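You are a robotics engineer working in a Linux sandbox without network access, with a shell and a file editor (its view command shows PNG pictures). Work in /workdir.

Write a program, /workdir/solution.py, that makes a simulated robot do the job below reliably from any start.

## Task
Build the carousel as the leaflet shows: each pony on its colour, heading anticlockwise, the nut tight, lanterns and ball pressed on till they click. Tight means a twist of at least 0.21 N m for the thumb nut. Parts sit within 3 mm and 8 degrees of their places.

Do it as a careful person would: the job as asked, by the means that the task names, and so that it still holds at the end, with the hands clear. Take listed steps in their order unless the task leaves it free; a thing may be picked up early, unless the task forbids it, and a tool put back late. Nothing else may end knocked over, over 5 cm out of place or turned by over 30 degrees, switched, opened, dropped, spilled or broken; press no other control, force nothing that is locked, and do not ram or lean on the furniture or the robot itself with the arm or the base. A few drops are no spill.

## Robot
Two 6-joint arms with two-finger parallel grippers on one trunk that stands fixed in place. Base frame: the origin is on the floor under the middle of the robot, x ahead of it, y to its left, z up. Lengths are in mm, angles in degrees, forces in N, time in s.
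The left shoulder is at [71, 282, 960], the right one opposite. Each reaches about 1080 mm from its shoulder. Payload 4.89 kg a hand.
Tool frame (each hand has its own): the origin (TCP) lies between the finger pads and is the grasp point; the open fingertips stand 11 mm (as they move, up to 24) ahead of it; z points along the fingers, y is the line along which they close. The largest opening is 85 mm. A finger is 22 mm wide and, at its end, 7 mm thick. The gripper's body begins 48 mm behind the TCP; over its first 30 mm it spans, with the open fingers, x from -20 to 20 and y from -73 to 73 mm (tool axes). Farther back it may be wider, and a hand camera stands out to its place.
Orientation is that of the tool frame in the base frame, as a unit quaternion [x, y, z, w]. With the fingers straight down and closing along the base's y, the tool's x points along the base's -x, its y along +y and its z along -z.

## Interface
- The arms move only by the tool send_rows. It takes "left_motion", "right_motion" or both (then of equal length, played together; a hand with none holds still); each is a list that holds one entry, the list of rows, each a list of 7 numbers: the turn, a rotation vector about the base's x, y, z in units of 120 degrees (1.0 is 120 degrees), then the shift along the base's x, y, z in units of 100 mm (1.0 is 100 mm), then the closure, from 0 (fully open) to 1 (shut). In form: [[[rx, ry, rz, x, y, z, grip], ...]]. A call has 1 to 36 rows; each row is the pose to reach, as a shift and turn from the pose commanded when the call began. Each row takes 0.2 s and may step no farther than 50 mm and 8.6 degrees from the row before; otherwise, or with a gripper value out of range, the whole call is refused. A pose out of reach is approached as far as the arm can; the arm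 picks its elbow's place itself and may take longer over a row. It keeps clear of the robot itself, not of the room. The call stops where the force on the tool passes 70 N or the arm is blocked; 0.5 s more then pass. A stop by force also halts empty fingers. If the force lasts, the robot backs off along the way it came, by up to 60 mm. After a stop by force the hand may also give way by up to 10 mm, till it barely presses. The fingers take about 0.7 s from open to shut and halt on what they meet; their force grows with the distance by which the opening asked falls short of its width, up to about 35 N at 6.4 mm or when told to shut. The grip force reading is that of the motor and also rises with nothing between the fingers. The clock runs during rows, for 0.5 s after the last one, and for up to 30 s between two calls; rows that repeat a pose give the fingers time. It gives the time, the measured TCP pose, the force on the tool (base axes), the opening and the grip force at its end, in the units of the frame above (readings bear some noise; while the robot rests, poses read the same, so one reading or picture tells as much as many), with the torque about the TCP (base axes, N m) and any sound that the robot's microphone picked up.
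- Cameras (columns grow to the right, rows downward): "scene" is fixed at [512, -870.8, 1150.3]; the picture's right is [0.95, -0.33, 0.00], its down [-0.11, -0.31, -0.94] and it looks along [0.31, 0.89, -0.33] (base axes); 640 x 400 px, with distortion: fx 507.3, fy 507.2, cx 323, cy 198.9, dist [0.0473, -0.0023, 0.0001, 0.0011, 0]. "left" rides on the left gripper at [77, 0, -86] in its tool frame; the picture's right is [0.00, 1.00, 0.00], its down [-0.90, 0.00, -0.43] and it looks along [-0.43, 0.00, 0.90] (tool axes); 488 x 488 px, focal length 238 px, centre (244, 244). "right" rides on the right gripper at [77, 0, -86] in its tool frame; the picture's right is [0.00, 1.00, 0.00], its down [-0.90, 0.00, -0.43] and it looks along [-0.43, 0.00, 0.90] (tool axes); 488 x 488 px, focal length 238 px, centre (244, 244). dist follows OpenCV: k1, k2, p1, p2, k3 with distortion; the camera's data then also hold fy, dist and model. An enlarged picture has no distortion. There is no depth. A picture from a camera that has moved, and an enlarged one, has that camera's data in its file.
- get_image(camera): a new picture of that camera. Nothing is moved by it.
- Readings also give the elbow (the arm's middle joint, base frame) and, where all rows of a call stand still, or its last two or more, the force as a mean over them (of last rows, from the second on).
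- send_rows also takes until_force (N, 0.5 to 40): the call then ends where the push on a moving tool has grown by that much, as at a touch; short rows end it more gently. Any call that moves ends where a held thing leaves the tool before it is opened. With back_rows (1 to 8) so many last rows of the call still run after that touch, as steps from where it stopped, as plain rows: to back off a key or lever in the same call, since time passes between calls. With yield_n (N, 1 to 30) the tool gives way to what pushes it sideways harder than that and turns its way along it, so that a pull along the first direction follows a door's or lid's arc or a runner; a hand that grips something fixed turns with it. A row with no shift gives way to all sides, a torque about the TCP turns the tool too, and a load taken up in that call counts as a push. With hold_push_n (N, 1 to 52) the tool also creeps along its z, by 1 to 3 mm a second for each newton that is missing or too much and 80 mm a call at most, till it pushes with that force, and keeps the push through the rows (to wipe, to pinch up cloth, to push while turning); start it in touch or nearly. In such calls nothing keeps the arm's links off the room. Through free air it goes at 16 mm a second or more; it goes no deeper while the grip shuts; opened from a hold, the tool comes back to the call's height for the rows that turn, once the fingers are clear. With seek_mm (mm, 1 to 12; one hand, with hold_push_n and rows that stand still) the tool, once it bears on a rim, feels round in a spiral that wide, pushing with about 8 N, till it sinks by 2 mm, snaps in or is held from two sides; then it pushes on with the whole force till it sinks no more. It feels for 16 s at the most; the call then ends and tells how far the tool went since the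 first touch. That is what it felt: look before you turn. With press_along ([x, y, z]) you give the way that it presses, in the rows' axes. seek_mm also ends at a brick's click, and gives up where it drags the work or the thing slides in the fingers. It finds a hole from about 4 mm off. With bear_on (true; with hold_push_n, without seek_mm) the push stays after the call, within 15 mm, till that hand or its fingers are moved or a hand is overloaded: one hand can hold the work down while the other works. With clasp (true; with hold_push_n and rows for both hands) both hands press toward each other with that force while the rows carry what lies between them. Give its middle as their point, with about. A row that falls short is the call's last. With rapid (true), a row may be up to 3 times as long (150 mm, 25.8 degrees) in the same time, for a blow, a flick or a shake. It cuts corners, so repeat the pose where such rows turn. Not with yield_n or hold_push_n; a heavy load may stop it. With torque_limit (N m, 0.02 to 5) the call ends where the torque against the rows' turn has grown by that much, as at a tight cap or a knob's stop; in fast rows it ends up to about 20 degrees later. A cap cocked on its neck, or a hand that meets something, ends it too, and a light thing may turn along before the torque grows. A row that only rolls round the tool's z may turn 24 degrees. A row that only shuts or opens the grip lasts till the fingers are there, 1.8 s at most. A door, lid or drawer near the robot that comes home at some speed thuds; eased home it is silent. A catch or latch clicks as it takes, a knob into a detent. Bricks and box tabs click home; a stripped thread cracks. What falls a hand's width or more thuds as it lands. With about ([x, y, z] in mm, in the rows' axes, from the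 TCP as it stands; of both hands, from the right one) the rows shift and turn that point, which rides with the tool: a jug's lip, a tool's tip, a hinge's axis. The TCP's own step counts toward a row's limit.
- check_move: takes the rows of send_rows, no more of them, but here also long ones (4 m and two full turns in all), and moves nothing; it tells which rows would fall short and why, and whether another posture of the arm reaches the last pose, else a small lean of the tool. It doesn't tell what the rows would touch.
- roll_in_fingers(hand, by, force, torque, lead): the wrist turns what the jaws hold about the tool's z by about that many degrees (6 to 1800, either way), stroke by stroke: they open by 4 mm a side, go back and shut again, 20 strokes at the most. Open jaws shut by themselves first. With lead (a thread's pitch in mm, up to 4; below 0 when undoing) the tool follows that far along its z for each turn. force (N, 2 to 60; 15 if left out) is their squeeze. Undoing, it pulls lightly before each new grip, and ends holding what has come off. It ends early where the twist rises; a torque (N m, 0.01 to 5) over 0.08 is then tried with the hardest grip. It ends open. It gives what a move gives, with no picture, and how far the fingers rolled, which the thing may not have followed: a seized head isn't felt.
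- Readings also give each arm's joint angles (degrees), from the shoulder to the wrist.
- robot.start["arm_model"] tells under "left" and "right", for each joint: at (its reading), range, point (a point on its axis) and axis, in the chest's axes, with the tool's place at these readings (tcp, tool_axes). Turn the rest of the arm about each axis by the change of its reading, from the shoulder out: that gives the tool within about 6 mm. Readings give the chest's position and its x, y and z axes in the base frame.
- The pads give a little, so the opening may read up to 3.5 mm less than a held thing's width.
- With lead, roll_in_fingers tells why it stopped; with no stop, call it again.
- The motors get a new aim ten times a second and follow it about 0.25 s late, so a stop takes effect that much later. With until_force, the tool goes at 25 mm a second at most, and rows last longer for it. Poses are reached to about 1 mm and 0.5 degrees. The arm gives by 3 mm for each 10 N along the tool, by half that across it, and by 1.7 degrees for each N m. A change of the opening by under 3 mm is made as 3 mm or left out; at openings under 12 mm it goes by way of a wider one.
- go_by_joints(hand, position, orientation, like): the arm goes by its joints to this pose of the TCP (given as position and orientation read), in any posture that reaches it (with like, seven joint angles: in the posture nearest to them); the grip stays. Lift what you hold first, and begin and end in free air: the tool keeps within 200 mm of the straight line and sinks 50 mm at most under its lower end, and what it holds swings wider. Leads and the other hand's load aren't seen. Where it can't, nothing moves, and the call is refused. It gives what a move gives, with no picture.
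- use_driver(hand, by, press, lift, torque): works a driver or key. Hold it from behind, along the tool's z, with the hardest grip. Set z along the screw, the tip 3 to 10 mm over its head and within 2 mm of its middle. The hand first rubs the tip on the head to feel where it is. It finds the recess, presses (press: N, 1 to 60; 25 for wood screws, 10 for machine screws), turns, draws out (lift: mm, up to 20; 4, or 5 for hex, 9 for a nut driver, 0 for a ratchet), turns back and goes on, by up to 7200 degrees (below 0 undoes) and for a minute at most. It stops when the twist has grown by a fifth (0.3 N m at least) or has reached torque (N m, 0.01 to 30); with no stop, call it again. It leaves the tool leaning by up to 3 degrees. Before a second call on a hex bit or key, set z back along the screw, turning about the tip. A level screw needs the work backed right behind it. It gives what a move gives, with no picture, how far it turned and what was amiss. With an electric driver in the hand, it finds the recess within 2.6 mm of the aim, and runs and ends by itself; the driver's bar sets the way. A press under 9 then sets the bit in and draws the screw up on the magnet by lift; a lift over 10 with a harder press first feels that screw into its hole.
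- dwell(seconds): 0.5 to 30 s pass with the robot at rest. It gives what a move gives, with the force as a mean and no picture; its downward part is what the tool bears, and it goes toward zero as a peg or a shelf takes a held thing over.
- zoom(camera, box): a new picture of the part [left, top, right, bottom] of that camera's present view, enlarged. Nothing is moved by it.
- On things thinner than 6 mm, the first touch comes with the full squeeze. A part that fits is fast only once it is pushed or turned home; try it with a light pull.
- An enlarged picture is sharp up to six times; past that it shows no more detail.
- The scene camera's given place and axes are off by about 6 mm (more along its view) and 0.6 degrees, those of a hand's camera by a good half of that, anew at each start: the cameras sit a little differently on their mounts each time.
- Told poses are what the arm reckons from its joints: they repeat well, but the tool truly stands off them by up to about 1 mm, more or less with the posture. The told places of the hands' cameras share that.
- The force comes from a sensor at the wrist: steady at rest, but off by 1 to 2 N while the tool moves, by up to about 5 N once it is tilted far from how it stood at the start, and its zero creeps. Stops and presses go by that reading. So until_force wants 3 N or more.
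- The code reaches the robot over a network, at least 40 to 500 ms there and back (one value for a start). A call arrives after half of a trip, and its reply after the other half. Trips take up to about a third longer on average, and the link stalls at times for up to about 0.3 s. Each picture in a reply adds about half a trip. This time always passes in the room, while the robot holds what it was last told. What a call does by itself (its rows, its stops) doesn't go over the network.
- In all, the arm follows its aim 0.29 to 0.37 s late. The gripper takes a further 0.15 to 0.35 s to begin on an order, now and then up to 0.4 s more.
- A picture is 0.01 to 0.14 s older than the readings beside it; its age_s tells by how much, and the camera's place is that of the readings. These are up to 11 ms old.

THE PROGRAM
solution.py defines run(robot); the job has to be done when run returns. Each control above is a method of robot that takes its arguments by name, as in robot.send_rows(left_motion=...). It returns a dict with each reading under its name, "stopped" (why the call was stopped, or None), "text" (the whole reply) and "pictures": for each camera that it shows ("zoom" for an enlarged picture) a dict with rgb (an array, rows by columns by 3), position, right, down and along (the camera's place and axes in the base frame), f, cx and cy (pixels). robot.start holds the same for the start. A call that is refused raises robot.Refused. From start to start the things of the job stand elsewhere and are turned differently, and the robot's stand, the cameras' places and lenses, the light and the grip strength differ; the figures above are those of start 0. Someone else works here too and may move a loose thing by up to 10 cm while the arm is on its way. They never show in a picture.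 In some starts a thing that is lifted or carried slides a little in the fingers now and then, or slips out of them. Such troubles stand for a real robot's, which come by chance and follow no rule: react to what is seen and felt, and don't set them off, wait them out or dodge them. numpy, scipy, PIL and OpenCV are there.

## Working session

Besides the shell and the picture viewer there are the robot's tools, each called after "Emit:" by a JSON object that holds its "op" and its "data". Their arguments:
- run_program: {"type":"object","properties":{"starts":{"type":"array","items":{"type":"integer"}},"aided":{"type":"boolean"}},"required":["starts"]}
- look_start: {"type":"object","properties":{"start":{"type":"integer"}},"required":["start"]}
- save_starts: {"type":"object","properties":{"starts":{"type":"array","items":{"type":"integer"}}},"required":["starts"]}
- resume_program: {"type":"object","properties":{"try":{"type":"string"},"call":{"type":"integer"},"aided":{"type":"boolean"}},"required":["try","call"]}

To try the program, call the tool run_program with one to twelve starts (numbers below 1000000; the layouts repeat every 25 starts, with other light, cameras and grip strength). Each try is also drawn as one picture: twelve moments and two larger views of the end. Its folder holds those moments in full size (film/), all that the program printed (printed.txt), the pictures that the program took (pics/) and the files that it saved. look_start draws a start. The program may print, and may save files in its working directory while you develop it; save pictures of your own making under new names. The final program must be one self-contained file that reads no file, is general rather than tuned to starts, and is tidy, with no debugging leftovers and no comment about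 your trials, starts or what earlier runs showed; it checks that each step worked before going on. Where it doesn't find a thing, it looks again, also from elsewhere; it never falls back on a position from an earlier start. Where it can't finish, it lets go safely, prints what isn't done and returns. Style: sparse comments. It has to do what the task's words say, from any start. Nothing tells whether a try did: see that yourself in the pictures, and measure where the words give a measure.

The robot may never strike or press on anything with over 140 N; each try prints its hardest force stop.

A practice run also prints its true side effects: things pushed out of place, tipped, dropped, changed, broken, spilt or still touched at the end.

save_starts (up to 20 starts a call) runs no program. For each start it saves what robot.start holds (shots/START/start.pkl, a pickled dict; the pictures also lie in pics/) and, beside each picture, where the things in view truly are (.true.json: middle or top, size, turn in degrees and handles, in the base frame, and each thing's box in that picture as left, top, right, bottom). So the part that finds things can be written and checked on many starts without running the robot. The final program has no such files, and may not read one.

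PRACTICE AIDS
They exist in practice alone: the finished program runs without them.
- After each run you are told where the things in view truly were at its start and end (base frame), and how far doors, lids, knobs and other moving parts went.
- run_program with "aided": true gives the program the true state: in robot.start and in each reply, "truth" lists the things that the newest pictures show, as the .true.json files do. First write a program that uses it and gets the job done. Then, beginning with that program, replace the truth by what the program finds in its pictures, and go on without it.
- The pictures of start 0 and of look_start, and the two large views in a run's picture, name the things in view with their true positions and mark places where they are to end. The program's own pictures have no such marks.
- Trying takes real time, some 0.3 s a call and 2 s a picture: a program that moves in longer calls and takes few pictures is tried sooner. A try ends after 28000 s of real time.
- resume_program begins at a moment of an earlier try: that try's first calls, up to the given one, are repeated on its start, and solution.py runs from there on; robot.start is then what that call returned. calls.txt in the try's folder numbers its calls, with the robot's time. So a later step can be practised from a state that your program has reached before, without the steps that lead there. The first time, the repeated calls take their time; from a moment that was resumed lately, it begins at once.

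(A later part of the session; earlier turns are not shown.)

```bash
cd /workdir && cat src/55_planner.py
```

```text
# ---------------------------------------------------------------- planning grips and ways

STAND_OFF, HOVER, LINK_RADIUS, MARGIN = 80.0, 16.0, 65.0, 16.0
RETREAT = np.array([0, 10, 22, 36, 55, STAND_OFF])[:, None]
Plan = namedtuple('Plan', 'merit arm part opening pick place')


def side_grips(part, leans):
    tip, (low, high) = tip_reach(part.width), part.band
    band = np.linspace(low, high, 15)[:, None] * UP
    poses, quality = [], []
    for lean, level, depth in grid(leans, [-12, -8, -4, 0, 2.5, 5, 9], [5.5, 8, 11, 16]):
        R = turn(Y, lean) @ DOWN
        x, _, z = R @ [[-11, 11], [0, 0], [tip, tip]]
        poses.append(pose(R, [depth - x.max() if lean < 0 else -depth - x.min(), 0,
                              low + level - z.min() if abs(lean) <= 90 else high - level - z.max()]))
        x, _, z = apply(inverse(poses[-1]), band).T
        covered = ramp(np.minimum.reduce([11 - abs(x), tip - z, z + 8]), -0.5, 5).mean() * (high - low)
        quality.append(min(covered / min(high - low, 18), 1))
    return np.array(poses), np.array(quality)


def knob_grips(part):
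    yaw, tip, lean = grid(range(0, 360, 15), [0, -10, 10], range(-42, 43, 7)).T
    R = turn(UP, yaw) @ turn(X, tip) @ turn(Y, lean) @ DOWN
    quality = 0.7 + 0.3 * ramp(abs(heading(yaw)[:, 1]), 0.1, 0.6) - 0.015 * abs(tip) - 0.004 * abs(lean)
    return backed(pose(R, np.mean(part.band) * UP), tip_reach(part.width) - 10), quality


def grips(part, leans):
    """Tool poses in a part's frame, and how surely each holds it."""
    poses, quality = knob_grips(part) if part.keyed else side_grips(part, leans)
    gaps = sphere_gaps(poses, hand_spheres(part.width + 8), [Thing(part.name, part.pieces).put(np.eye(4))], 2)
    keep = (gaps > 1.5) & (quality > 0.25)
    return poses[keep], quality[keep]


def symmetries(part, flips=False):
    spins = pose(turn(UP, np.arange(0, 360, 360.0 if part.keyed else 15.0)))
    return np.vstack([spins, pose(turn(X, 180), part.height * UP) @ spins]) if flips and part.reversible else spins


def sphere_gaps(poses, spheres, things, beyond, side=None):
    """For each pose, the least gap between the things and spheres that ride on it; with a side, that arm's too."""
    radii = np.r_[spheres[:, 3], [LINK_RADIUS] * 5 if side else []]
    flat, least = poses.reshape(-1, 4, 4), []
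    for batch in np.array_split(flat, 1 + len(flat) * len(radii) // 40000):
        centres = spheres[:, :3] @ batch[:, :3, :3].transpose(0, 2, 1) + batch[:, None, :3, 3]
        if side:
            centres = np.hstack([centres, solve_arm(batch, side)[2]])
        gaps = [thing.gaps(centres.reshape(-1, 3), np.tile(radii, len(batch)), beyond) for thing in things]
        least.append(np.min(gaps, 0).reshape(len(batch), len(radii)).min(1))
    return np.concatenate(least).reshape(poses.shape[:-2])


def padded_hand(width, rough=False):
    """The hand's spheres, enlarged behind the fingers; or, roughly, the few that touch things first."""
    spheres = hand_spheres(width)
    spheres[:, 3] += 3 * (spheres[:, 2] < -15)
    return spheres[np.unique(np.argmax(spheres[:, :3] @ directions(40).T + spheres[:, 3:], 0))] if rough else spheres


def ease(arm, poses, things, width, opening, lift, rough=False):
    """How easily an arm gets its open hand to these poses and lifts a part from them; -inf if not at all."""
    rises = np.linspace(0, lift, 2 + int(lift / 20))[:, None] * UP
    ways = [(opening, backed(poses[:, None], RETREAT[:1] if rough else RETREAT)),
            (width, shifted(poses[:, None], rises[-1:] if rough else rises))]
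    spare, roll, _ = solve_arm(np.hstack([way for _, way in ways]), arm.side)
    room = np.where(spare.min(1) > 2, 8.0, 0)
    for gap, way in ways:
        some = room > 1
        if some.any():
            room[some] = np.minimum(room[some], sphere_gaps(way[some], padded_hand(gap, rough), things, 8, arm.side).min(1))
    merit = 0.6 * np.sqrt(ramp(room, 1, 8)) + 0.4 * np.sqrt(ramp(spare.min(1), 2, 30)) - 0.0004 * abs(roll[:, 0])
    return np.where(room > 1, merit, -np.inf)


class Options:
    """Tool poses, by grip and by the part's turn about its axis, at which a part may be taken or left.

    Their merits start as quick upper bounds and are made exact when they matter.
    """

    def __init__(self, arms, places, holds, *terms):
        self.arms, self.terms, self.poses = arms, terms, places[None] @ holds[:, None]
        rough = [ease(arm, self.poses.reshape(-1, 4, 4), *terms, rough=True) for arm in arms]
        self.merit = np.reshape(rough, (len(arms), *self.poses.shape[:2]))
        self.exact = np.isinf(self.merit)

    def refine(self, k, grip):
        merit, exact = self.merit[k, grip], self.exact[k, grip]
        if exact[merit.argmax()]:
            return False
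        rows = np.argsort(np.where(exact, np.inf, -merit))[:min(4, np.sum(~exact))]
        merit[rows], exact[rows] = ease(self.arms[k], self.poses[grip, rows], *self.terms), True
        return True


def choose(quality, *options, least=-1.0):
    """The merit, the arm and the tool poses of the best grip that suits all the options."""
    total = quality + sum(each.merit.max(2) for each in options)
    while total.max() > least:
        k, grip = np.unravel_index(total.argmax(), total.shape)
        if not any(each.refine(k, grip) for each in options):
            return total.max(), options[0].arms[k], *(each.poses[grip, each.merit[k, grip].argmax()] for each in options)
        total[k, grip] = quality[grip] + sum(each.merit[k, grip].max() for each in options)
    return None


def paced(poses, room):
    """Picks rows from a finely drawn way; the last is repeated, so that the corner is not cut."""
    shifts = norm(np.diff(poses[:, :3, 3], axis=0), axis=1)
    turns = norm(rotvec(poses[1:, :3, :3] @ poses[:-1, :3, :3].transpose(0, 2, 1)), axis=1)
    step = np.clip(room[:len(shifts)], 9, 40)
    clock = np.cumsum(np.maximum(shifts / step, turns / np.minimum(6, 2 + step / 4)))
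    return poses[[*np.searchsorted(clock, np.arange(1, clock[-1])) + 1, -1, -1]]


def route(arm, target, things):
    """Rows that take an arm and what it holds to a pose, clear of the things; slow where it is tight."""
    things, spheres = [*things, arm.partner.body], padded_hand(max(arm.width, arm.opening))
    if arm.held:
        points = apply(arm.held.local, arm.held.points[::1 + len(arm.held.points) // 250])
        spheres = np.vstack([spheres, np.column_stack([points, np.zeros(len(points))])])
    ends = np.array([arm.pose, target])
    tight = sphere_gaps(ends, spheres, things, MARGIN, arm.side) - 1
    reach = min(0, solve_arm(arm.pose, arm.side)[0] - 1)
    nearby = [shifted(backed(ends, back), rise * UP) for back, rise in grid([0, 50, 110], [0, 35, 75, 120])]
    nodes = configuration(np.vstack(nearby), arm.side)
    random = np.random.default_rng(int(norm(ends) * 1000))
    noise = random.normal([-30, 0, 70, 0, 0, 0], [70, 70, 60, 18, 18, 40], (120, 6)) * np.linspace(0.3, 1.4, 120)[:, None]
    nodes = np.vstack([nodes, nodes[0] + random.uniform(-0.3, 1.3, (120, 1)).clip(0, 1) * (nodes[1] - nodes[0]) + noise])

    def span(a, b):
        return norm((b - a) * [1, 1, 1, 3, 3, 1.7], axis=-1)

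    def free(way):
        poses = tool_pose(way, arm.side)
        wanted = np.minimum(MARGIN, (tight + 0.1 * np.maximum(span(way[:, None], nodes[:2]) - 40, 0)).min(1))
        return ((solve_arm(poses, arm.side)[0] >= reach) & (abs(way[:, 5]) < 175)
                & (sphere_gaps(poses, spheres, things, MARGIN, arm.side) >= wanted))

    def passable(a, b):
        way = np.linspace(a, b, 2 + int(span(a, b) / 10))
        return free(way[::5]).all() and free(way).all()

    queue, left = [(0, 0, [0])], {0, 1, *np.flatnonzero(free(nodes))}
    while queue:
        _, length, path = heapq.heappop(queue)
        if path[-1] not in left or len(path) > 1 and not passable(*nodes[path[-2:]]):
            continue
        if path[-1] == 1:
            legs = [tool_pose(np.linspace(a, b, 3 + int(span(a, b) / 4)), arm.side) for a, b in zip(nodes[path], nodes[path[1:]])]
            return np.vstack([paced(leg, sphere_gaps(leg[::3], spheres, things, 45, arm.side).repeat(3)) for leg in legs])
        left.remove(path[-1])
        for k in left:
            so_far = length + span(nodes[path[-1]], nodes[k]) + 40
            heapq.heappush(queue, (so_far + 1.5 * span(nodes[k], nodes[1]), so_far, path + [k]))
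    raise Trouble('no free way was found')


class Planner:
    LEANS, ANY_LEANS = np.arange(-70, 85, 7), np.arange(-168, 180, 12)
    SLACKS, GOOD = (14, 8), 1.9

    def __init__(self, bench, arms):
        self.bench, self.arms = bench, arms

    def taking(self, part, holds, opening, without=()):
        return Options(self.arms, part.pose @ symmetries(part, flips=True), holds, self.bench.things(part, *without),
                       part.width, opening, part.rise)

    def leaving(self, part, holds, opening, goal, travel, arms=None):
        return Options(arms or self.arms, goal @ symmetries(part), holds, self.bench.things(part),
                       part.width, opening, travel + HOVER)

    def direct(self, parts, goal, travel, leans=LEANS):
        """The best way to carry one of these like parts to a goal in one grip."""
        best = None
        holds, quality = grips(parts[0], leans)
        for slack in self.SLACKS:
            opening = parts[0].width + slack
            leaving = self.leaving(parts[0], holds, opening, goal, travel)
            for part in parts:
                found = choose(quality + slack / 30, self.taking(part, holds, opening), leaving, least=best.merit if best else -1)
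                if found:
                    best = Plan(found[0], found[1], part, opening, *found[2:])
            if best:
                break
        return best

    def rest_poses(self, part):
        """Poses in which a part may be set down for a while."""
        for spot in self.bench.free_spots(part):
            upright = turn(UP, np.arange(0, 360, 45.0 if part.keyed else 360))
            lying = turn(UP, np.array([180.0, 135, 225])) @ turn(Y, part.lies) if part.lies else []
            for R in *upright, *lying:
                middle = R @ part.centre * [1, 1, 0]
                yield pose(R, spot - middle - (part.points @ R[2]).min() * UP)

    def regrip(self, part, goal=None, travel=0):
        """A way to set a part down so that it can be carried to the goal from there; and that resting pose."""
        before, best = part.pose, None
        holds, quality = grips(part, self.ANY_LEANS)
        for slack in self.SLACKS:
            opening = part.width + slack
            taking = self.taking(part, holds, opening)
            for rest in self.rest_poses(part) if choose(quality, taking) else []:
                found = choose(quality, taking, self.leaving(part, holds, opening, rest, 0))
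                onward = found and (goal is None or self.direct([part.put(rest)], goal, travel))
                part.put(before)
                if onward:
                    merit = min(found[0] + 0.5, getattr(onward, 'merit', np.inf))
                    if not best or merit > best[0].merit:
                        best = Plan(merit, found[1], part, opening, *found[2:]), rest
                    if merit > self.GOOD + 0.6:
                        return best
            if best:
                break
        return best
```

```bash
cd /workdir && cat src/60_survey.py src/70_job.py
```

```text
# ---------------------------------------------------------------- looking about

class Lookout:
    """Moves the arms about, and keeps what is known of the bench up to date."""

    # camera places over the board, for the left hand; the right one takes their mirror images
    EYES = [(-150, 130), (-170, 420), (-20, 330), (-20, 150), (-120, 520), (-260, 0)]

    def __init__(self, robot):
        self.bench, self.arms = Bench(), [Arm(robot, 'left', 1), Arm(robot, 'right', -1)]
        self.arms[1].partner, self.arms[0].partner = self.arms

    def obstacles(self, arm):
        return self.bench.things(arm.held) if self.bench.board.local is not None else []

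    def go(self, arm, target):
        if norm(arm.pose - target) > 3:
            self.park(arm.partner)
            arm.follow(route(arm, target, self.obstacles(arm)))

    def park(self, arm):
        home = pose(DOWN, [450, 440 * arm.side, 1070])
        if norm(arm.pose - home) > 10:
            arm.follow(route(arm, home, self.obstacles(arm)))

    def aim(self, arm, point, distance, yaw, tilt=0, toward=None):
        """Takes a camera to `distance` from a point, with the hand leaning as reach demands. Tells whether it could."""
        toward = azimuth(point - arm_base(arm.side)) if toward is None else toward
        R = turn(heading(toward - 90), np.arange(tilt, 50, 4.0)) @ turn(UP, yaw) @ DOWN
        poses = pose(R, point - R @ (CAMERA[:3, 3] + distance * unit([-0.35, 0, 0.94])))
        room = sphere_gaps(poses, padded_hand(OPEN), [*self.obstacles(arm), self.bench.deck], 30, arm.side)
        fine = poses[(solve_arm(poses, arm.side)[0] > 4) & (room > 25)]
        if len(fine):
            self.go(arm, fine[0])
            arm.grip(OPEN)
        return len(fine) > 0

    def fit_deck(self, views, spread, reaches, point=np.zeros(3)):
        """Fits the carousel to views; if it agrees, sets the deck upright so that this point of it keeps its place."""
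        bench, carousel = self.bench, self.bench.carousel()
        score = fit(views, carousel, bench.scenery(), spread, reaches)
        if score > SEEN:
            R = turn(UP, azimuth(carousel.pose[:3, 0]))
            x, y, _ = apply(carousel.pose, point) - R @ point
            bench.deck.put(pose(R, [x, y, bench.deck.pose[2, 3]]))
        return score

    def find_deck(self):
        """Finds the deck wherever it stands."""
        bench, known = self.bench, self.bench.deck.local
        for x, y, tilt, side in grid([560, 480], [200, 330], [20], [1, -1]):
            arm = self.arms[int(side < 0)]
            self.go(arm, pose(turn(Y, -tilt) @ DOWN, [x, side * y, 1090]))
            view, spotted = arm.look_around(), deck()
            if spot_deck(view, spotted) > 0.2 and known is None:
                return bench.deck.put(spotted.pose)
            for guess in [spotted.local, known] if known is not None else []:
                if guess is not None:
                    bench.deck.put(shifted(guess, (known - guess)[2, 3] * UP))
                    if self.fit_deck([view], [40, 40, 1, 0.3, 0.3, 10], [40, 25, 15, 8, 4, 2]) > SEEN:
                        return bench.deck
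            bench.deck.put(known)
        raise Trouble('the deck was not found')

    def deck_views(self, arm):
        """Views of the bare deck from several sides, and where each has its spots."""
        bench, views, marks = self.bench, [], []
        toward = azimuth(bench.deck.pose[:3, 3] - arm_base(arm.side))
        for tilt, swerve, twist in (15, 0, 0), (22, 0, 75), (22, 0, -75), (35, -35 * arm.side, 0):
            if self.aim(arm, bench.deck.pose[:3, 3], 390, toward + swerve + twist, tilt, toward + swerve):
                view, seen = arm.look(bench.deck.pose[:3, 3], 240), deck()
                if spot_deck(view, seen) > 0.15:
                    balance_colours([view], seen) if not views else None
                    if fit([view], seen, [], [5, 5, 10, 0.5, 0.5, 3], [4, 2, 1]) > SEEN:
                        views.append(view)
                        marks.append(view.local(apply(seen.pose, SPOT_RING * heading(np.array([*SPOTS.values()], float)))))
                        bench.deck.put(pose(turn(UP, azimuth(seen.pose[:3, 0])), seen.pose[:3, 3]))
        return views, marks

    def calibrate(self, arm):
        """Returns what the camera's place was found from: its views, their marks and the deck."""
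        for _ in range(4):
            views, marks = self.deck_views(arm)
            if len(views) >= 3:
                balance_colours(views, self.bench.deck)
                T, miss = calibrate(views, self.bench.deck, marks)
                if miss < 1.5:
                    self.bench.deck.put(T)
                    return views, deck().put(T), marks
            arm.lens.offset = np.eye(4)
            self.find_deck()
        raise Trouble('the deck could not be measured')

    def touch_board(self, arm):
        """The height of the deck's top, from where this arm's fingertips meet the board; None if that fails."""
        bench = self.bench
        poses = pose(DOWN, np.array(bench.free_spots(bench.nut)) + (tip_reach(0) + 5) * UP)
        merit = ease(arm, poses, bench.things(), 0, 0, 30)
        if np.isinf(merit.max()):
            return None
        arm.grip(0)
        self.go(arm, shifted(poses[merit.argmax()], 20 * UP))
        arm.feel(poses[merit.argmax()])
        touched = arm.feel(shifted(arm.pose, -11 * UP), step=1)
        level = arm.pose[2, 3] - tip_reach(0) + DECK_HEIGHT
        arm.move(shifted(arm.pose, 20 * UP))
        return level if touched and abs(level - bench.deck.pose[2, 3]) < 4 else None

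    def check_deck(self, arm, point=np.zeros(3)):
        view = arm.look(apply(self.bench.deck.pose, point / 2), 280)
        if self.fit_deck([view], [3, 3, 1, 0.3, 0.3, 2], [5, 2.5, 1.2, 0.8], point) < SEEN:
            raise Trouble('the deck is not where it was')

    def look_over(self, arm, eye):
        board = self.bench.board.pose
        if self.aim(arm, apply(board, [eye[0], eye[1] * arm.side, 346]), 0, azimuth(board[:3, 0])):
            return [arm.look_around()]
        return []

    def survey(self):
        bench, sights, views = self.bench, [], []
        self.find_deck()
        bench.lay_out()
        for arm in self.arms:
            sights.append(self.calibrate(arm))
            views += [view for eye in self.EYES[:3] for view in self.look_over(arm, eye)]
        self.set_level(bench.deck.pose[2, 3])
        bench.fit_fixtures(views)
        bench.scan(views, bench.parts)
        levels = []
        for arm, sight in zip(self.arms[::-1], sights[::-1]):
            levels.append(calibrate(*sight, self.touch_board(arm))[0][2, 3])
        self.set_level(np.mean(levels))

    def set_level(self, level):
        bench = self.bench
        rise = (level - DECK_HEIGHT - bench.board.pose[2, 3]) * UP
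        for thing in bench.things(bench.deck) + [bench.board]:
            if thing.carrier is None:
                thing.put(shifted(thing.local, rise))
        bench.deck.put(shifted(bench.deck.pose, (level - bench.deck.pose[2, 3]) * UP))

    def search(self, parts):
        """Looks for parts from one place after another, beginning near where they were."""
        bench = self.bench
        last = apply(inverse(bench.board.pose), next((part.middle for part in parts if part.local is not None), bench.deck.middle))
        places = sorted(itertools.product(self.arms, self.EYES), key=lambda place: norm(last[:2] - np.multiply(place[1], [1, place[0].side])))
        for arm, eye in places:
            bench.scan(self.look_over(arm, eye), parts)
            parts = [part for part in parts if part.local is None]
            if not parts:
                return
        raise Trouble('the ' + parts[0].name + ' was not found')
# ---------------------------------------------------------------- building

Seat = namedtuple('Seat', 'place travel finish')
PROBES = np.vstack([np.zeros(3), 1.8 * heading(np.arange(0, 360, 60.0)), 3.4 * heading(np.arange(30, 390, 30.0))])


def nearest_match(part, T, old):
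    """Of the poses in which a part looks the same as at T, the one nearest to an old pose."""
    if part.keyed:
        return T
    if part.reversible and T[:3, 2] @ old[:3, 2] < 0:
        T = T @ pose(turn(X, 180), part.height * UP)
    return pose(swing(old[:3, 2], T[:3, 2]) @ old[:3, :3], T[:3, 3])


class Builder(Lookout):
    def __init__(self, robot):
        super().__init__(robot)
        self.planner = Planner(self.bench, self.arms)

    def look_again(self, arm, part):
        """Measures a loose part anew from where the arm stands."""
        bench, before = self.bench, part.pose
        view = arm.look(part.middle, 2 * part.radius + 50)
        score, T = bench.sighting([view], part, part.middle, 18)
        floor = apply(before, part.points)[:, 2].min(), 1.0
        if fit([view], part, bench.things(part), [4, 4, 4, 4, 4, 8], [4, 2.5, 1.5, 1], floor=floor, least=0.5) > 0.9 * max(score, SEEN):
            T = part.pose
        elif score < SEEN:
            raise Lost(part.put(before))
        part.put(nearest_match(part, T, before) if part is not bench.canopy else T)

    def look_in_hand(self, arm):
        """Measures how the held part sits in the fingers."""
        part = arm.held
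        if abs(arm.width - part.width) > 4:
            raise Trouble('the ' + part.name + ' is not in the fingers')
        view, held, others = arm.look(part.middle, 2 * part.radius + 25), part.pose, self.bench.things(part)
        axes, pivot = arm.pose[:3, :3], apply(arm.pose, [0, 0, 15])
        best = fit([view], part, others, [0.8, 1, 0.8, 1, 2.5, 1], [3, 1.5, 1, 0.7], axes), part.pose
        for slide, twist in (0, 0), (7, 0), (0, 18), (0, -18), (0, 40), (0, -40):
            if best[0] < 0.45:
                part.put(shifted(turned(held, turn(axes[:, 1], twist), pivot), slide * unit(axes[:, 2] - UP)))
                score = fit([view], part, others, [4, 1.5, 4, 2, 8, 2], [4, 2.5, 1.5, 1, 0.7], axes)
                best = max(best, (score - 0.05, part.pose), key=lambda result: result[0])
        part.put(inverse(arm.pose) @ (best[1] if best[0] > SEEN else held), arm)

    def pick(self, plan):
        arm, part, target = plan.arm, plan.part, plan.pick
        hold = inverse(part.pose) @ target
        arm.grip(plan.opening)
        for _ in range(3):
            self.go(arm, backed(target, STAND_OFF))
            before = part.pose
            self.look_again(arm, part)
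            target = (part.pose if part is not self.bench.canopy else nearest_match(part, part.pose, before)) @ hold
            if np.isinf(ease(arm, shifted(target, UP)[None], self.bench.things(part), part.width, plan.opening, part.rise)):
                return False
            if norm(backed(target, STAND_OFF)[:3, 3] - arm.pose[:3, 3]) < 15:
                break
        arm.move(backed(target, 50), 16)
        arm.settle(backed(target, 24))
        if arm.feel(target, 5):
            if norm(arm.pose[:3, 3] - target[:3, 3]) > 4:
                arm.move(backed(arm.pose, STAND_OFF))
                raise Trouble('something is in the way of the ' + part.name)
            arm.move(shifted(arm.pose, 1.2 * UP))
        arm.grip(0)
        held = inverse(arm.pose) @ part.pose
        arm.held = part.put(shifted(held, -apply(held, np.mean(part.band) * UP)[1] * Y), arm)
        arm.move(shifted(arm.pose, part.rise * UP), 7)
        self.look_in_hand(arm)
        return True

    def release(self, arm, opening):
        part, arm.held = arm.held, None
        part.put(part.pose)
        arm.grip(opening)
        arm.move(backed(arm.pose, STAND_OFF), 14)

    def placing(self, arm, goal, travel):
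        """The best turn about its axis with which the held part can be left at a goal, and the opening to use."""
        part = arm.held
        for slack in Planner.SLACKS:
            found = choose([0], self.planner.leaving(part, inverse(part.local)[None], part.width + slack, goal, travel, [arm]))
            if found:
                return found[2] @ part.local, part.width + slack
        raise Trouble('the ' + part.name + ' cannot be placed as it is held')

    def set_down(self, arm, rest):
        part = arm.held
        rest, opening = self.placing(arm, rest, 0)
        self.go(arm, shifted(rest, HOVER * UP) @ inverse(part.local))
        self.look_in_hand(arm)
        arm.move(shifted(rest, 5 * UP) @ inverse(part.local))
        arm.feel(shifted(arm.pose, -12 * UP), 3, 1)
        self.release(arm, opening)

    def mount(self, arm, seat):
        """Puts the held part on its rod, stud or tenon."""
        bench, part = self.bench, arm.held
        goal, opening = self.placing(arm, bench.deck.pose @ seat.place, seat.travel)
        place = inverse(bench.deck.pose) @ goal

        def above(height, aside=np.zeros(3)):
            return shifted(bench.deck.pose @ place, height * UP + aside) @ inverse(part.local)

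        self.go(arm, above(seat.travel + HOVER))
        for _ in range(3):
            self.look_in_hand(arm)
            if part is not bench.canopy:
                self.check_deck(arm, place[:3, 3] + seat.travel * UP)
            if norm(above(seat.travel + HOVER)[:3, 3] - arm.pose[:3, 3]) < 4:
                break
            self.go(arm, above(seat.travel + HOVER))
        for aside in PROBES:
            arm.settle(above(seat.travel + 4, aside))
            arm.feel(above(seat.travel - 7, aside), 5, 1.5)
            if (arm.pose - above(seat.travel))[2, 3] < -3:
                break
            arm.move(shifted(arm.pose, 4 * UP))
        else:
            raise Trouble('the ' + part.name + ' does not go on')
        seat.finish(arm, place, opening)
        part.put(place, bench.deck)

    def lower(self, arm, place, opening):
        part = arm.held
        drop = part.pose[2, 3] - (self.bench.deck.pose @ place)[2, 3]
        if drop > 8:
            arm.feel(shifted(arm.pose, (5 - drop) * UP), 10)
        drop = part.pose[2, 3] - (self.bench.deck.pose @ place)[2, 3]
        arm.feel(shifted(arm.pose, (-4 - drop) * UP), 4, 1)
        self.release(arm, opening)

    def fetch(self, parts, seat):
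        """Picks up one of these like parts in a grip that suits the seat. Returns the arm."""
        bench, planner = self.bench, self.planner
        for _ in range(8):
            parts = [part for part in parts if part.carrier is None]
            if all(part.local is None for part in parts):
                self.search(parts[:1])
            known, goal = [part for part in parts if part.local is not None], bench.deck.pose @ seat.place
            plan, rest = planner.direct(known, goal, seat.travel), None
            if not plan or plan.merit < planner.GOOD:
                detour = next(filter(None, (planner.regrip(part, goal, seat.travel) for part in known)), None)
                if detour and (not plan or detour[0].merit > plan.merit):
                    plan, rest = detour
            if not plan:
                raise Trouble('the ' + known[0].name + ' cannot be reached')
            if self.pick(plan):
                if rest is None:
                    return plan.arm
                self.set_down(plan.arm, rest)
        raise Trouble('no grip was found')


class Lost(Trouble):
    def __init__(self, part):
        super().__init__('the ' + part.name + ' is not where it was')
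        self.part = part
```

```bash
cd /workdir && cat dev/log.py dev/e1.py dev/e2.py res.sh build.sh dev/v0.py; ls dev runs
```

```text
# dev only: logging, state saving
import pickle as _pk, time as _tm, base64 as _b64, sys as _sys
np.set_printoptions(precision=1,suppress=True,linewidth=200)
class Counter:
    def __init__(s,r,n0=0): s._r=r; s.n=n0; s.t=r.start['t']; s.start=r.start; s.Refused=r.Refused
    def __getattr__(s,k):
        f=getattr(s._r,k)
        def g(**kw):
            s.n+=1; r=f(**kw); s.t=r.get('t',s.t)
            ex=[l for l in r['text'].split('\n') if l.strip() and not l.startswith(('stopped','t:','left_','right_','chest','left joints','right joints','pictures'))]
            if ex and k not in('zoom','get_image'): LOG('   !!',' / '.join(ex)[:300])
            return r
        return g
_C=[None]; _F=open('log.txt','w')
def LOG(*a,show=False):
    print(f'[{_C[0].n} {_C[0].t:.0f}]',*a,file=_F,flush=True)
    if show: print(f'[{_C[0].n} {_C[0].t:.0f}]',*a,flush=True)
def state(job):
    b=job.bench; f=lambda t:(t.local, None if t.carrier is None else 'deck' if t.carrier is b.deck else t.carrier.name)
    return {'board':b.board.local,'leaflet':b.leaflet.local,'deck':b.deck.local,'parts':[f(p) for p in b.parts],'lens':[(a.lens.offset,a.lens.balance,a.opening) for a in job.arms],'n':_C[0].n}
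def save(job,tag=''):
    _pk.dump(state(job),open(f'state{_C[0].n}.pkl','wb')); LOG('STATE',tag)
def restore(job,S):
    b=job.bench; b.board.put(S['board']); b.leaflet.put(S['leaflet']); b.deck.put(S['deck'])
    C={None:None,'deck':b.deck,'left':job.arms[0],'right':job.arms[1]}
    for p,(T,c) in zip(b.parts,S['parts']):
        p.put(T,C[c])
        if c in('left','right'): C[c].held=p
    for a,(o,bal,op) in zip(job.arms,S['lens']): a.lens.offset,a.lens.balance,a.opening=o,bal,op
def _wrap(cls,name,after):
    f=getattr(cls,name)
    def g(s,*a,**k):
        pre=after(s,a,k,None,None) if after.__code__.co_argcount==5 else None
        t=_tm.process_time()
        r=f(s,*a,**k)
        (after(s,a,k,r,pre if pre is not None else 0) if after.__code__.co_argcount==5 else after(s,a,k,r)); return r
    setattr(cls,name,g)
def _d(A,B): return f'{(A[:3,3]-B[:3,3])} {rotvec(A[:3,:3]@B[:3,:3].T)}'
def _play(s,a,k,r): LOG(f'  {s.name[0]} play {len(a[0])} {k or ""} at {s.pose[:3,3]} err {s.pose[:3,3]-a[0][-1][:3,3]} f {s.force} w {s.width}',(r or '')[:90])
_wrap(Arm,'play',_play)
_fit0=fit
def fit(views,thing,others,spread,reaches,*a,**k):
    T=thing.pose; r=_fit0(views,thing,others,spread,reaches,*a,**k)
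    if _sys._getframe(1).f_code.co_name!='sighting':
        LOG(f' fit {_sys._getframe(1).f_code.co_name} {thing.name} {r:.2f} {_d(thing.pose,T)}')
        if KEEP: _pk.dump(([(v.told,(v.rgb*255).astype(np.uint8),v.focal,v.middle,v.lens.offset,v.lens.balance,[h.pose for h in v.hands],v.width) for v in views],thing.name,T,thing.pose,state(_J[0])),open(f'fit{_C[0].n}.pkl','wb')) if len(views)==1 else None
    return r
KEEP=True; _J=[None]
_v0=View.__init__
def _vi(s,picture,lens,width,*b): _v0(s,picture,lens,width,*b); s.width=width
View.__init__=_vi
def _sight(s,a,k,r):
    if _sys._getframe(2).f_code.co_name!='scan': LOG(f' sighting {a[1].name} {r[0]:.2f}', r[1] is not None and (apply(r[1],a[1].centre),r[1][:3,2]))
_wrap(Bench,'sighting',_sight)
def _plan(s,a,k,r):
    p=a[0]; G=inverse(p.part.pose)@p.pick if not r else inverse(p.part.local)
    LOG(f'PICK {p.part.name} {p.arm.name} merit {p.merit:.2f} open {p.opening} ok {r} lean {angle_between(G[:3,2],-UP)*np.sign(G[2,0]+1e-9):.0f} tcp {G[:3,3]}')
_wrap(Builder,'pick',_plan)
def begin(robot,S=None):
    _C[0]=robot=Counter(robot,S['n'] if S else 0); job=_J[0]=Builder(robot)
    if S: restore(job,S)
    return robot,job
def run(robot):
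    robot,job=begin(robot); b=job.bench
    job.survey(); save(job,'survey'); LOG([p.name for p in b.parts if p.local is None],b.deck.pose[:3,3],show=True)
    level=0
    for d in b.drums:
        seat=Seat(pose(p=level*UP),ROD_LENGTH-level,job.lower); level+=28
        arm=job.fetch([d],seat); job.mount(arm,seat); save(job,d.name)
    seat=Seat(around(150,STUD_RING),STUD_HEIGHT,job.lower)
    arm=job.fetch(b.lanterns,seat); save(job,'held')
def run(robot):
    robot,job=begin(robot,STATE); b=job.bench; arm=job.arms[0]; part=arm.held
    for a in job.arms: a.lens.offset=a.lens.offset@pose(p=[0,0,2.4])
    part.put(shifted(part.local,2.4*CAMERA[:3,2]),arm)
    b.drums[3].put(pose(p=168*UP),b.deck)
    job.look_in_hand(arm)
    goal,opening=job.placing(arm,b.deck.pose@around(150,STUD_RING),9); place=inverse(b.deck.pose)@goal
    above=lambda h: shifted(b.deck.pose@place,h*UP)@inverse(part.local)
    job.go(arm,above(25)); job.look_in_hand(arm); job.check_deck(arm,place[:3,3]); save(job,'hover')
    def say(t): print(t,_C[0].n,_C[0].t,(part.pose-b.deck.pose@place)[:3,3],arm.force,arm.torque*10,arm.width,arm.clicked)
    arm.settle(above(13)); say('above'); arm.feel(above(-2),4,1.5); say('touch')
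    arm.press(8,5); say('seek')
    for n in (12,16,20,25,30,35):
        arm.press(n); say(n)
        if arm.clicked: break
    job.look_in_hand(arm); say('looked'); print(part.pose[:3,2])
    arm.move(shifted(arm.pose,0.25*arm.force[2]*UP),2); say('unload')
    job.release(arm,opening)
    v=arm.look(part.middle,90); print(fit([v],part,b.things(part),[3,3,3,4,4,1],[3,1.5,1,.7])); say('end'); print(part.pose[:3,2])
#!/bin/sh
# res.sh RUN CALL extra.py : build a solution that resumes with the saved state
python3 - "$1" "$2" <<'P'
import sys,base64
d=open(f'/workdir/runs/{sys.argv[1]}/state{sys.argv[2]}.pkl','rb').read()
open('/tmp/state.py','w').write(f"STATE=_pk.loads(_b64.b64decode({base64.b64encode(d)!r}))\n")
P
cd /workdir; ./build.sh dev/log.py /tmp/state.py $3
#!/bin/sh
# build.sh [extra files...]  -> solution.py
cd /workdir
python3 - "$@" <<'P'
import sys,glob
parts=[open(f).read().strip('\n') for f in sorted(glob.glob('src/*.py'))+sys.argv[1:]]
open('solution.py','w').write('\n\n\n'.join(parts)+'\n')
P
import sys,pickle,time; sys.path.insert(0,'/workdir')
import glob
for _f in sorted(glob.glob('/workdir/src/*.py')): exec(compile(open(_f).read(),_f,'exec'))
from PIL import Image,ImageDraw
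np.set_printoptions(precision=2,suppress=True,linewidth=170)
def se3(v): return pose(rotation(v[3:]),v[:3])
def sheet(ims,out='/tmp/a.png',W=1900):
    x=y=h=0; pos=[]
    for i in ims:
        if x+i.width>W: x=0;y+=h;h=0
        pos.append((x,y)); x+=i.width; h=max(h,i.height)
    M=Image.new('RGB',(W if y else x,y+h))
    for i,p in zip(ims,pos): M.paste(i,p)
    M.save(out)
def overlay(view,things,others=(),size=470,crop=False,name='',reach=1.0,found=True):
    rgb=(np.clip(view.rgb*view.lens.balance,0,1)**0.8*255).astype(np.uint8)
    os_=[Outline(view,t,[o for o in list(others)+list(things) if o is not t]).search(reach) for t in things]
    box=(0,0,len(rgb),len(rgb))
    if crop:
        p=np.vstack([view.project(apply(t.pose,t.points)) for t in things]).clip(0,len(rgb)); c=(p.min(0)+p.max(0))/2; h=max((p.max(0)-p.min(0)).max()/2*(1.25 if crop is True else crop),12)
        box=(int(c[0]-h),int(c[1]-h),int(c[0]-h)+int(2*h),int(c[1]-h)+int(2*h))
    k=size/(box[2]-box[0]); im=Image.fromarray(rgb).crop(box).resize((size,size),Image.BICUBIC); d=ImageDraw.Draw(im)
    for t,o in zip(things,os_):
        ag=o.agreement(t.pose) if len(o.pixels) else []
        for p,a in zip(o.pixels,ag):
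            x,y=(p+.5-box[:2])*k; d.rectangle([x-.5,y-.5,x+.5,y+.5],fill=(0,255,0) if a>.5 else (255,255,0) if a>.15 else (255,0,255))
    d.text((3,3),name,fill=(255,255,255),stroke_width=1,stroke_fill=(0,0,0))
    return im
def loadpic(path):
    import json
    j=json.load(open(path[:-4]+'.json')); j['rgb']=np.array(Image.open(path).convert('RGB')); return j
K1={'left':np.array([0.61,1.,-4.88,-0.12,0.55,-0.6]),'right':np.array([-2.04,-3.2,0.06,0.13,-0.06,-0.24])}
def lenses1():
    L={}
    for h in K1: L[h]=Lens(); L[h].offset=se3(K1[h])
    return L
def residuals(views,thing,others=()):
    out={}
    for v in views:
        o=Outline(v,thing,others).search(1.2); m=o.misses(thing.pose)
        for c,l,x,s in zip(o.colours,o.local,m,o.strength):
            if s>.3: out.setdefault(c,[]).append(x)
    return {str(c):(len(x),round(float(np.median(x)),2),round(float(np.std(x)),2)) for c,x in out.items()}
def loadstart(n):
    f=glob.glob('/workdir/runs/01[01]_start%d/data.pkl'%n)[0]; D=pickle.load(open(f,'rb')); C=pickle.load(open('/workdir/dev/cal.pkl','rb')); L={}
    for h in ('left','right'):
        L[h]=Lens(); L[h].offset,L[h].balance,T=C[f[9:],h]
    tr=[t for t in D['truth'] if 'deck' in t['name']][0]
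    V={k:[View(x[1],L[x[0]],x[2]) for x in D[k]] for k in ('over','deck','wide')}
    return V,T,D['truth'],pose(turn(UP,tr['yaw']+90.),[*tr['centre'][:2],751])
STARTS=[100,104,106,109,105,107,110,113,116,119,122,124]
def loadworld(n):
    W=pickle.load(open(f'/workdir/dev/world{n}.pkl','rb')); b=Bench(); b.board.put(W['board']); b.leaflet.put(W['leaflet']); b.deck.put(W['deck'])
    for p,T in zip(b.parts,W['parts']): p.put(T)
    return b
def start1():
    D=pickle.load(open('/workdir/runs/007_start1/geo.pkl','rb')); L=lenses1()
    VS={k:[View(x[1],L[x[0]],85) for x in v] for k,v in D.items()}
    dk=deck().put(pose(p=[810,40,777]))
    for h in L:
        vs=[v for v in VS['deck'] if v.lens is L[h]]
        if vs: balance_colours(vs,dk)
    return VS,L,dk
def resmap(views,thing,others=(),key=None,reach=1.2,each=False):
    out={}
    for v in views:
        T0=thing.pose
        if each: fit([v],thing,others,[1,1,1,.5,.5,.5],[1.5,1,.7])
        o=Outline(v,thing,others).search(reach); m=o.misses(thing.pose)
        for c,l,x,s in zip(o.colours,o.local,m,o.strength):
            if s>.4: out.setdefault((str(c),*key(l)),[]).append(x)
        thing.put(T0)
    return ' '.join(f"{k}:{len(x)} {np.median(x):+.2f}" for k,x in sorted(out.items()) if len(x)>7)
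def shapefit(make,p0,groups,others=lambda:[],iters=4,each=0.0,sig=1.0,reach=(1.5,1.2,1,.8,.8,.8)):
    """groups: list of (views,T). Fits shape params; pose per group (+ small freedom per view)."""
    p=np.array(p0,float); Ts=[[T for v in vs] for vs,T in groups]; GT=[T for _,T in groups]
    for it in range(iters):
        th=make(*p); n=len(p); ths=[make(*(p+0.1*np.eye(n)[k])) for k in range(n)]
        nv=sum(len(vs) for vs,_ in groups); N=n+6*len(groups)+6*nv; H=np.zeros((N,N)); g=np.zeros(N); iv=0; ms=[]
        H[:n,:n]+=np.eye(n)/sig**2; g[:n]+=(np.array(p0)-p)/sig**2
        for gi,(vs,_) in enumerate(groups):
            a=n+6*gi; H[a:a+6,a:a+6]+=np.eye(6)*0.05
            for vi,v in enumerate(vs):
                T=Ts[gi][vi]; th.put(T); o=Outline(v,th,others()).search(reach[it]); m=o.misses(T); piv=apply(T,th.centre); b_=n+6*len(groups)+6*iv; iv+=1
                W=np.diag(np.r_[[each+1e-3]*3,[each*.3+1e-3]*3]**-2); H[b_:b_+6,b_:b_+6]+=W
                g[b_:b_+6]+=W@np.r_[apply(GT[gi],th.centre)-piv,rotvec(GT[gi][:3,:3]@T[:3,:3].T)]
                if not len(m): continue
                Jp=o.slopes(T,piv); J=np.zeros((len(m),N)); J[:,a:a+6]=Jp; J[:,b_:b_+6]=Jp
                # nearest vertices carry the shape derivative
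                d=np.zeros((len(m),n,3)); P=th.points; dP=np.stack([(t.points-P)/0.1 for t in ths],1); k0=0; best=np.full(len(m),9.)
                for pc in th.pieces:
                    Q=pc.points; px=v.project(apply(T,Q)); ok=(o.colours==pc.colour)&(abs(pc.distance(o.local))<0.02)
                    if ok.any():
                        h=cv2.convexHull(px.astype(np.float32),returnPoints=False)[:,0]; A,B=Q[h],Q[np.roll(h,-1)]; X_=o.local[ok]
                        t=np.clip(((X_[:,None]-A)*(B-A)).sum(-1)/np.maximum(((B-A)**2).sum(-1),1e-9),0,1); e=norm(X_[:,None]-A-t[...,None]*(B-A),axis=2); j=e.argmin(1); r=np.arange(len(j))
                        dd=dP[k0+h[j]]*(1-t[r,j])[:,None,None]+dP[k0+np.roll(h,-1)[j]]*t[r,j][:,None,None]; idx=np.flatnonzero(ok); up=e[r,j]<best[idx]; d[idx[up]]=dd[up]; best[idx[up]]=e[r,j][up]
                    k0+=len(Q)
                J[:,:n]=np.einsum('ij,ikj->ik',Jp[:,:3]@T[:3,:3],d)
                w=o.strength*o.trust/0.2**2/(1+(m/(0.4*reach[it]))**2)**2*.3; H+=J.T@(J*w[:,None]); g+=J.T@(m*w); ms+=list(m[o.strength>.4])
        x=np.linalg.solve(H,g); p=p+x[:n]; iv=0
        for gi,(vs,_) in enumerate(groups):
            s=x[n+6*gi:n+6*gi+6]; mv=lambda T,s: shifted(turned(T,rotation(s[3:]),apply(T,th.centre)),s[:3]); GT[gi]=mv(GT[gi],s)
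            for vi in range(len(vs)): b_=n+6*len(groups)+6*iv; iv+=1; Ts[gi][vi]=mv(Ts[gi][vi],s+x[b_:b_+6])
    print('p',p,'sd',np.sqrt(np.diag(np.linalg.inv(H))[:n]),'mad',round(np.median(np.abs(ms)),3),len(ms),[ (T[:3,3].round(1),T[:3,2].round(3)) for T in GT])
    return make(*p),Ts
class FakeArm:
    def __init__(s,name,side): s.name,s.side=name,side; s.body=hand_body(); s.held=None; s.width=s.opening=85; s.lens=Lens(); s.set(pose(DOWN,[450,440*side,1070]))
    def set(s,T): s.pose=T; s.body.put(T)
def fakearms():
    a=[FakeArm('left',1),FakeArm('right',-1)]; a[0].partner,a[1].partner=a[1],a[0]; return a
def fromstate(S):
    if isinstance(S,str): S=pickle.load(open(f'/workdir/runs/{S}.pkl','rb'))
    b=Bench(); arms=fakearms(); b.board.put(S['board']); b.leaflet.put(S['leaflet']); b.deck.put(S['deck']); C={None:None,'deck':b.deck,'left':arms[0],'right':arms[1]}
    for p,(T,c) in zip(b.parts,S['parts']):
        p.put(T,C[c])
        if c in('left','right'): C[c].held=p
    for a,(o,bal,op) in zip(arms,S['lens']): a.lens.offset,a.lens.balance,a.opening=o,bal,op
    return b,arms
def loadfit(run,n):
    vs,name,T0,T1,S=pickle.load(open(f'/workdir/runs/{run}/fit{n}.pkl','rb')); told,rgb,f,mid,off,bal,hands,w=vs[0]; b,arms=fromstate(S)
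    L=Lens(); L.offset,L.balance=off,bal; v=View(dict(right=told[:3,0],down=told[:3,1],along=told[:3,2],position=told[:3,3],rgb=rgb,f=f,cx=mid[0]+.5,cy=mid[1]+.5),L,w,*[hand_body().put(h) for h in hands[1:]])
    v.rgb=rgb.astype(np.float32)/255
    for a in arms:
        if a.held: a.set(hands[0])
    if name=='carousel': th=b.carousel(); others=b.scenery()
    elif name=='deck': th=deck(); others=[]
    else:
        th=min([p for p in b.parts if p.name==name and p.local is not None],key=lambda p:norm(p.pose-T1)); others=b.things(th)
    th.put(T1); return v,th,others,T0,b
def showfits(run,ns,size=470,out='/tmp/a.png'):
    ims=[]
    for n in ns:
        v,th,others,T0,b=loadfit(run,n); ims.append(overlay(v,[th],others,size=size,name=f'{n} {th.name}'))
    sheet(ims,out)
dev:
K1.pkl
base0.py
cal.pkl
e1.py
e2.py
k0.py
log.py
m0.py
mont.py
plan_eval.py
survey_eval.py
v0.py
world100.pkl
world104.pkl
world105.pkl
world106.pkl
world107.pkl
world109.pkl
world110.pkl
world113.pkl
world116.pkl
world119.pkl
world122.pkl
world124.pkl

runs:
002_start1
004_start1
005_start1
006_start1
007_start1
008_start1
009_start1
010_start100
010_start104
010_start106
010_start109
011_start105
011_start107
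011_start110
011_start113
011_start116
011_start119
011_start122
011_start124
012_start1
013_start1
014_start1
015_start1
016_start1
017_start1
```

View /workdir/start0/pics/000_scene.png

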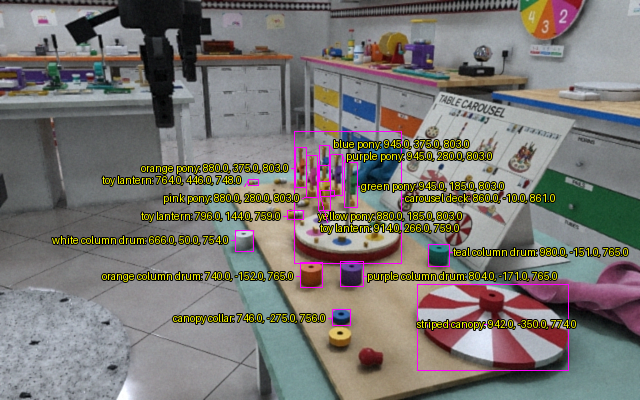

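```bash
cd /workdir && ls runs/017_start1 runs/014_start1 | head -80; cat dev/plan_eval.py; cat tab2.py; python3 tab2.py 1 0
```

```text
runs/014_start1:
calls.txt
film
film.png
fit10.pkl
fit100.pkl
fit101.pkl
fit122.pkl
fit128.pkl
fit13.pkl
fit130.pkl
fit131.pkl
fit139.pkl
fit145.pkl
fit147.pkl
fit148.pkl
fit15.pkl
fit169.pkl
fit175.pkl
fit33.pkl
fit35.pkl
fit38.pkl
fit41.pkl
fit71.pkl
fit77.pkl
fit8.pkl
fit80.pkl
fit81.pkl
fit92.pkl
fit98.pkl
log.txt
pics
printed.txt
solution.py
state120.pkl
state137.pkl
state166.pkl
state175.pkl
state67.pkl
state88.pkl

runs/017_start1:
calls.txt
film
film.png
fit176.pkl
fit179.pkl
fit180.pkl
fit190.pkl
fit194.pkl
log.txt
pics
printed.txt
solution.py
state180.pkl
exec(open('/workdir/dev/v0.py').read())
class FakeArm:
    def __init__(s,name,side): s.name,s.side=name,side; s.body=hand_body(); s.held=None; s.width=s.opening=85; s.set(pose(DOWN,[470,430*side,1050]))
    def set(s,T): s.pose=T; s.body.put(T)
def desc(T,P):
    G=inverse(P)@T; z=G[:3,2]; tilt=angle_between(z,-UP)*np.sign(G[2,0]+1e-9); return f'b{tilt:.0f}'
def steps(b):
    level=0
    for d in b.drums: yield [d],pose(p=level*UP),ROD_LENGTH-level; level+=28
    for a in (30,330,90,270,150,210): yield b.lanterns,around(a,STUD_RING),9
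    for k in (0,1,5,2,4,3): yield [b.ponies[k]],around(60*k,SPOT_RING)@pose(turn(UP,90.)),10
    for p,l in (b.canopy,112),(b.collar,158),(b.nut,168),(b.ball,186): yield [p],pose(p=l*UP),ROD_LENGTH-l
for n in [int(a) for a in sys.argv[1:]] or STARTS:
    b=loadworld(n); arms=[FakeArm('L',1),FakeArm('R',-1)]; arms[0].partner,arms[1].partner=arms[1],arms[0]; P=Planner(b,arms); s=f'{n} deck {b.deck.pose[:2,3].round()}: '; t0=time.time()
    for parts,local,travel in steps(b):
        parts=[p for p in parts if p.carrier is None and p.local is not None]
        if not parts: s+=' MISSING'; continue
        goal=b.deck.pose@local; t=time.time(); plan=P.direct(parts,goal,travel); part=parts[0]
        s+=f' {part.name[:2]}'
        if not plan or plan.merit<P.GOOD:
            r=None
            for part in parts:
                r=P.regrip(part,goal,travel)
                if r: break
            s+=f'[direct {plan.merit if plan else -1:.1f} STAGE {r[0].merit if r else -1:.1f}]'
            if r and (not plan or r[0].merit>plan.merit): part.put(r[1]); plan=P.direct([part],goal,travel)
        if plan: part=plan.part; s+=f':{plan.arm.name}{plan.merit:.1f}{desc(plan.place,goal)}'+('n' if plan.opening<part.width+10 else '')
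        else: s+=':FAIL'
        if time.time()-t>6: s+=f'({time.time()-t:.0f}s)'
        part.put(local,b.deck)
    print(s,f'{time.time()-t0:.0f}s',flush=True)
import json,glob,pickle,sys
for s in map(int,sys.argv[1:]):
    seen={}
    for c in ['scene','left','right']:
        for t in json.load(open(f'shots/{s}/pics/000_{c}.true.json'))['things']:
            seen[(t['name'],tuple(t.get('centre',t.get('top',[]))))]=t
    d=pickle.load(open(f'shots/{s}/start.pkl','rb'))
    out=[]
    for k in sorted(seen):
        t=seen[k]
        if 'pony' in t['name'] and 'yellow' not in t['name']: continue
        n=t['name'].replace(' column drum','D').replace('toy lantern','L').replace('canopy collar','col').replace('carousel ','').replace('striped ','').replace('yellow pony','yp')
        c=t['centre']
        out.append(f"{n}({c[0]:.0f},{c[1]:.0f},{c[2]:.0f}"+(f" y{t['yaw']:.0f}" if n in('L','deck','yp') or t['tilt'] else '')+(f" T{t['tilt']}" if (t['tilt'] and not(n=='L' and t['tilt'] in(89,90,91))) else '')+")")
    print(s,' '.join(out))
1 col(666,-329,756) deck(810,40,861 y-90) orangeD(660,-72,765) purpleD(660,25,765) canopy(853,-261,774) tealD(954,-6,760 y-180 T24) L(701,368,759 y41) L(750,209,759 y-74) L(770,394,759 y-59) whiteD(601,-95,754) yp(830,235,803 y-90)
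0 col(746,-275,756) deck(860,-10,861 y-90) orangeD(740,-152,765) purpleD(804,-171,765) canopy(942,-350,774) tealD(980,-151,765) L(764,446,748 y-141) L(796,144,759 y-169) L(914,266,759 y177) whiteD(666,50,754) yp(880,185,803 y-90)
```

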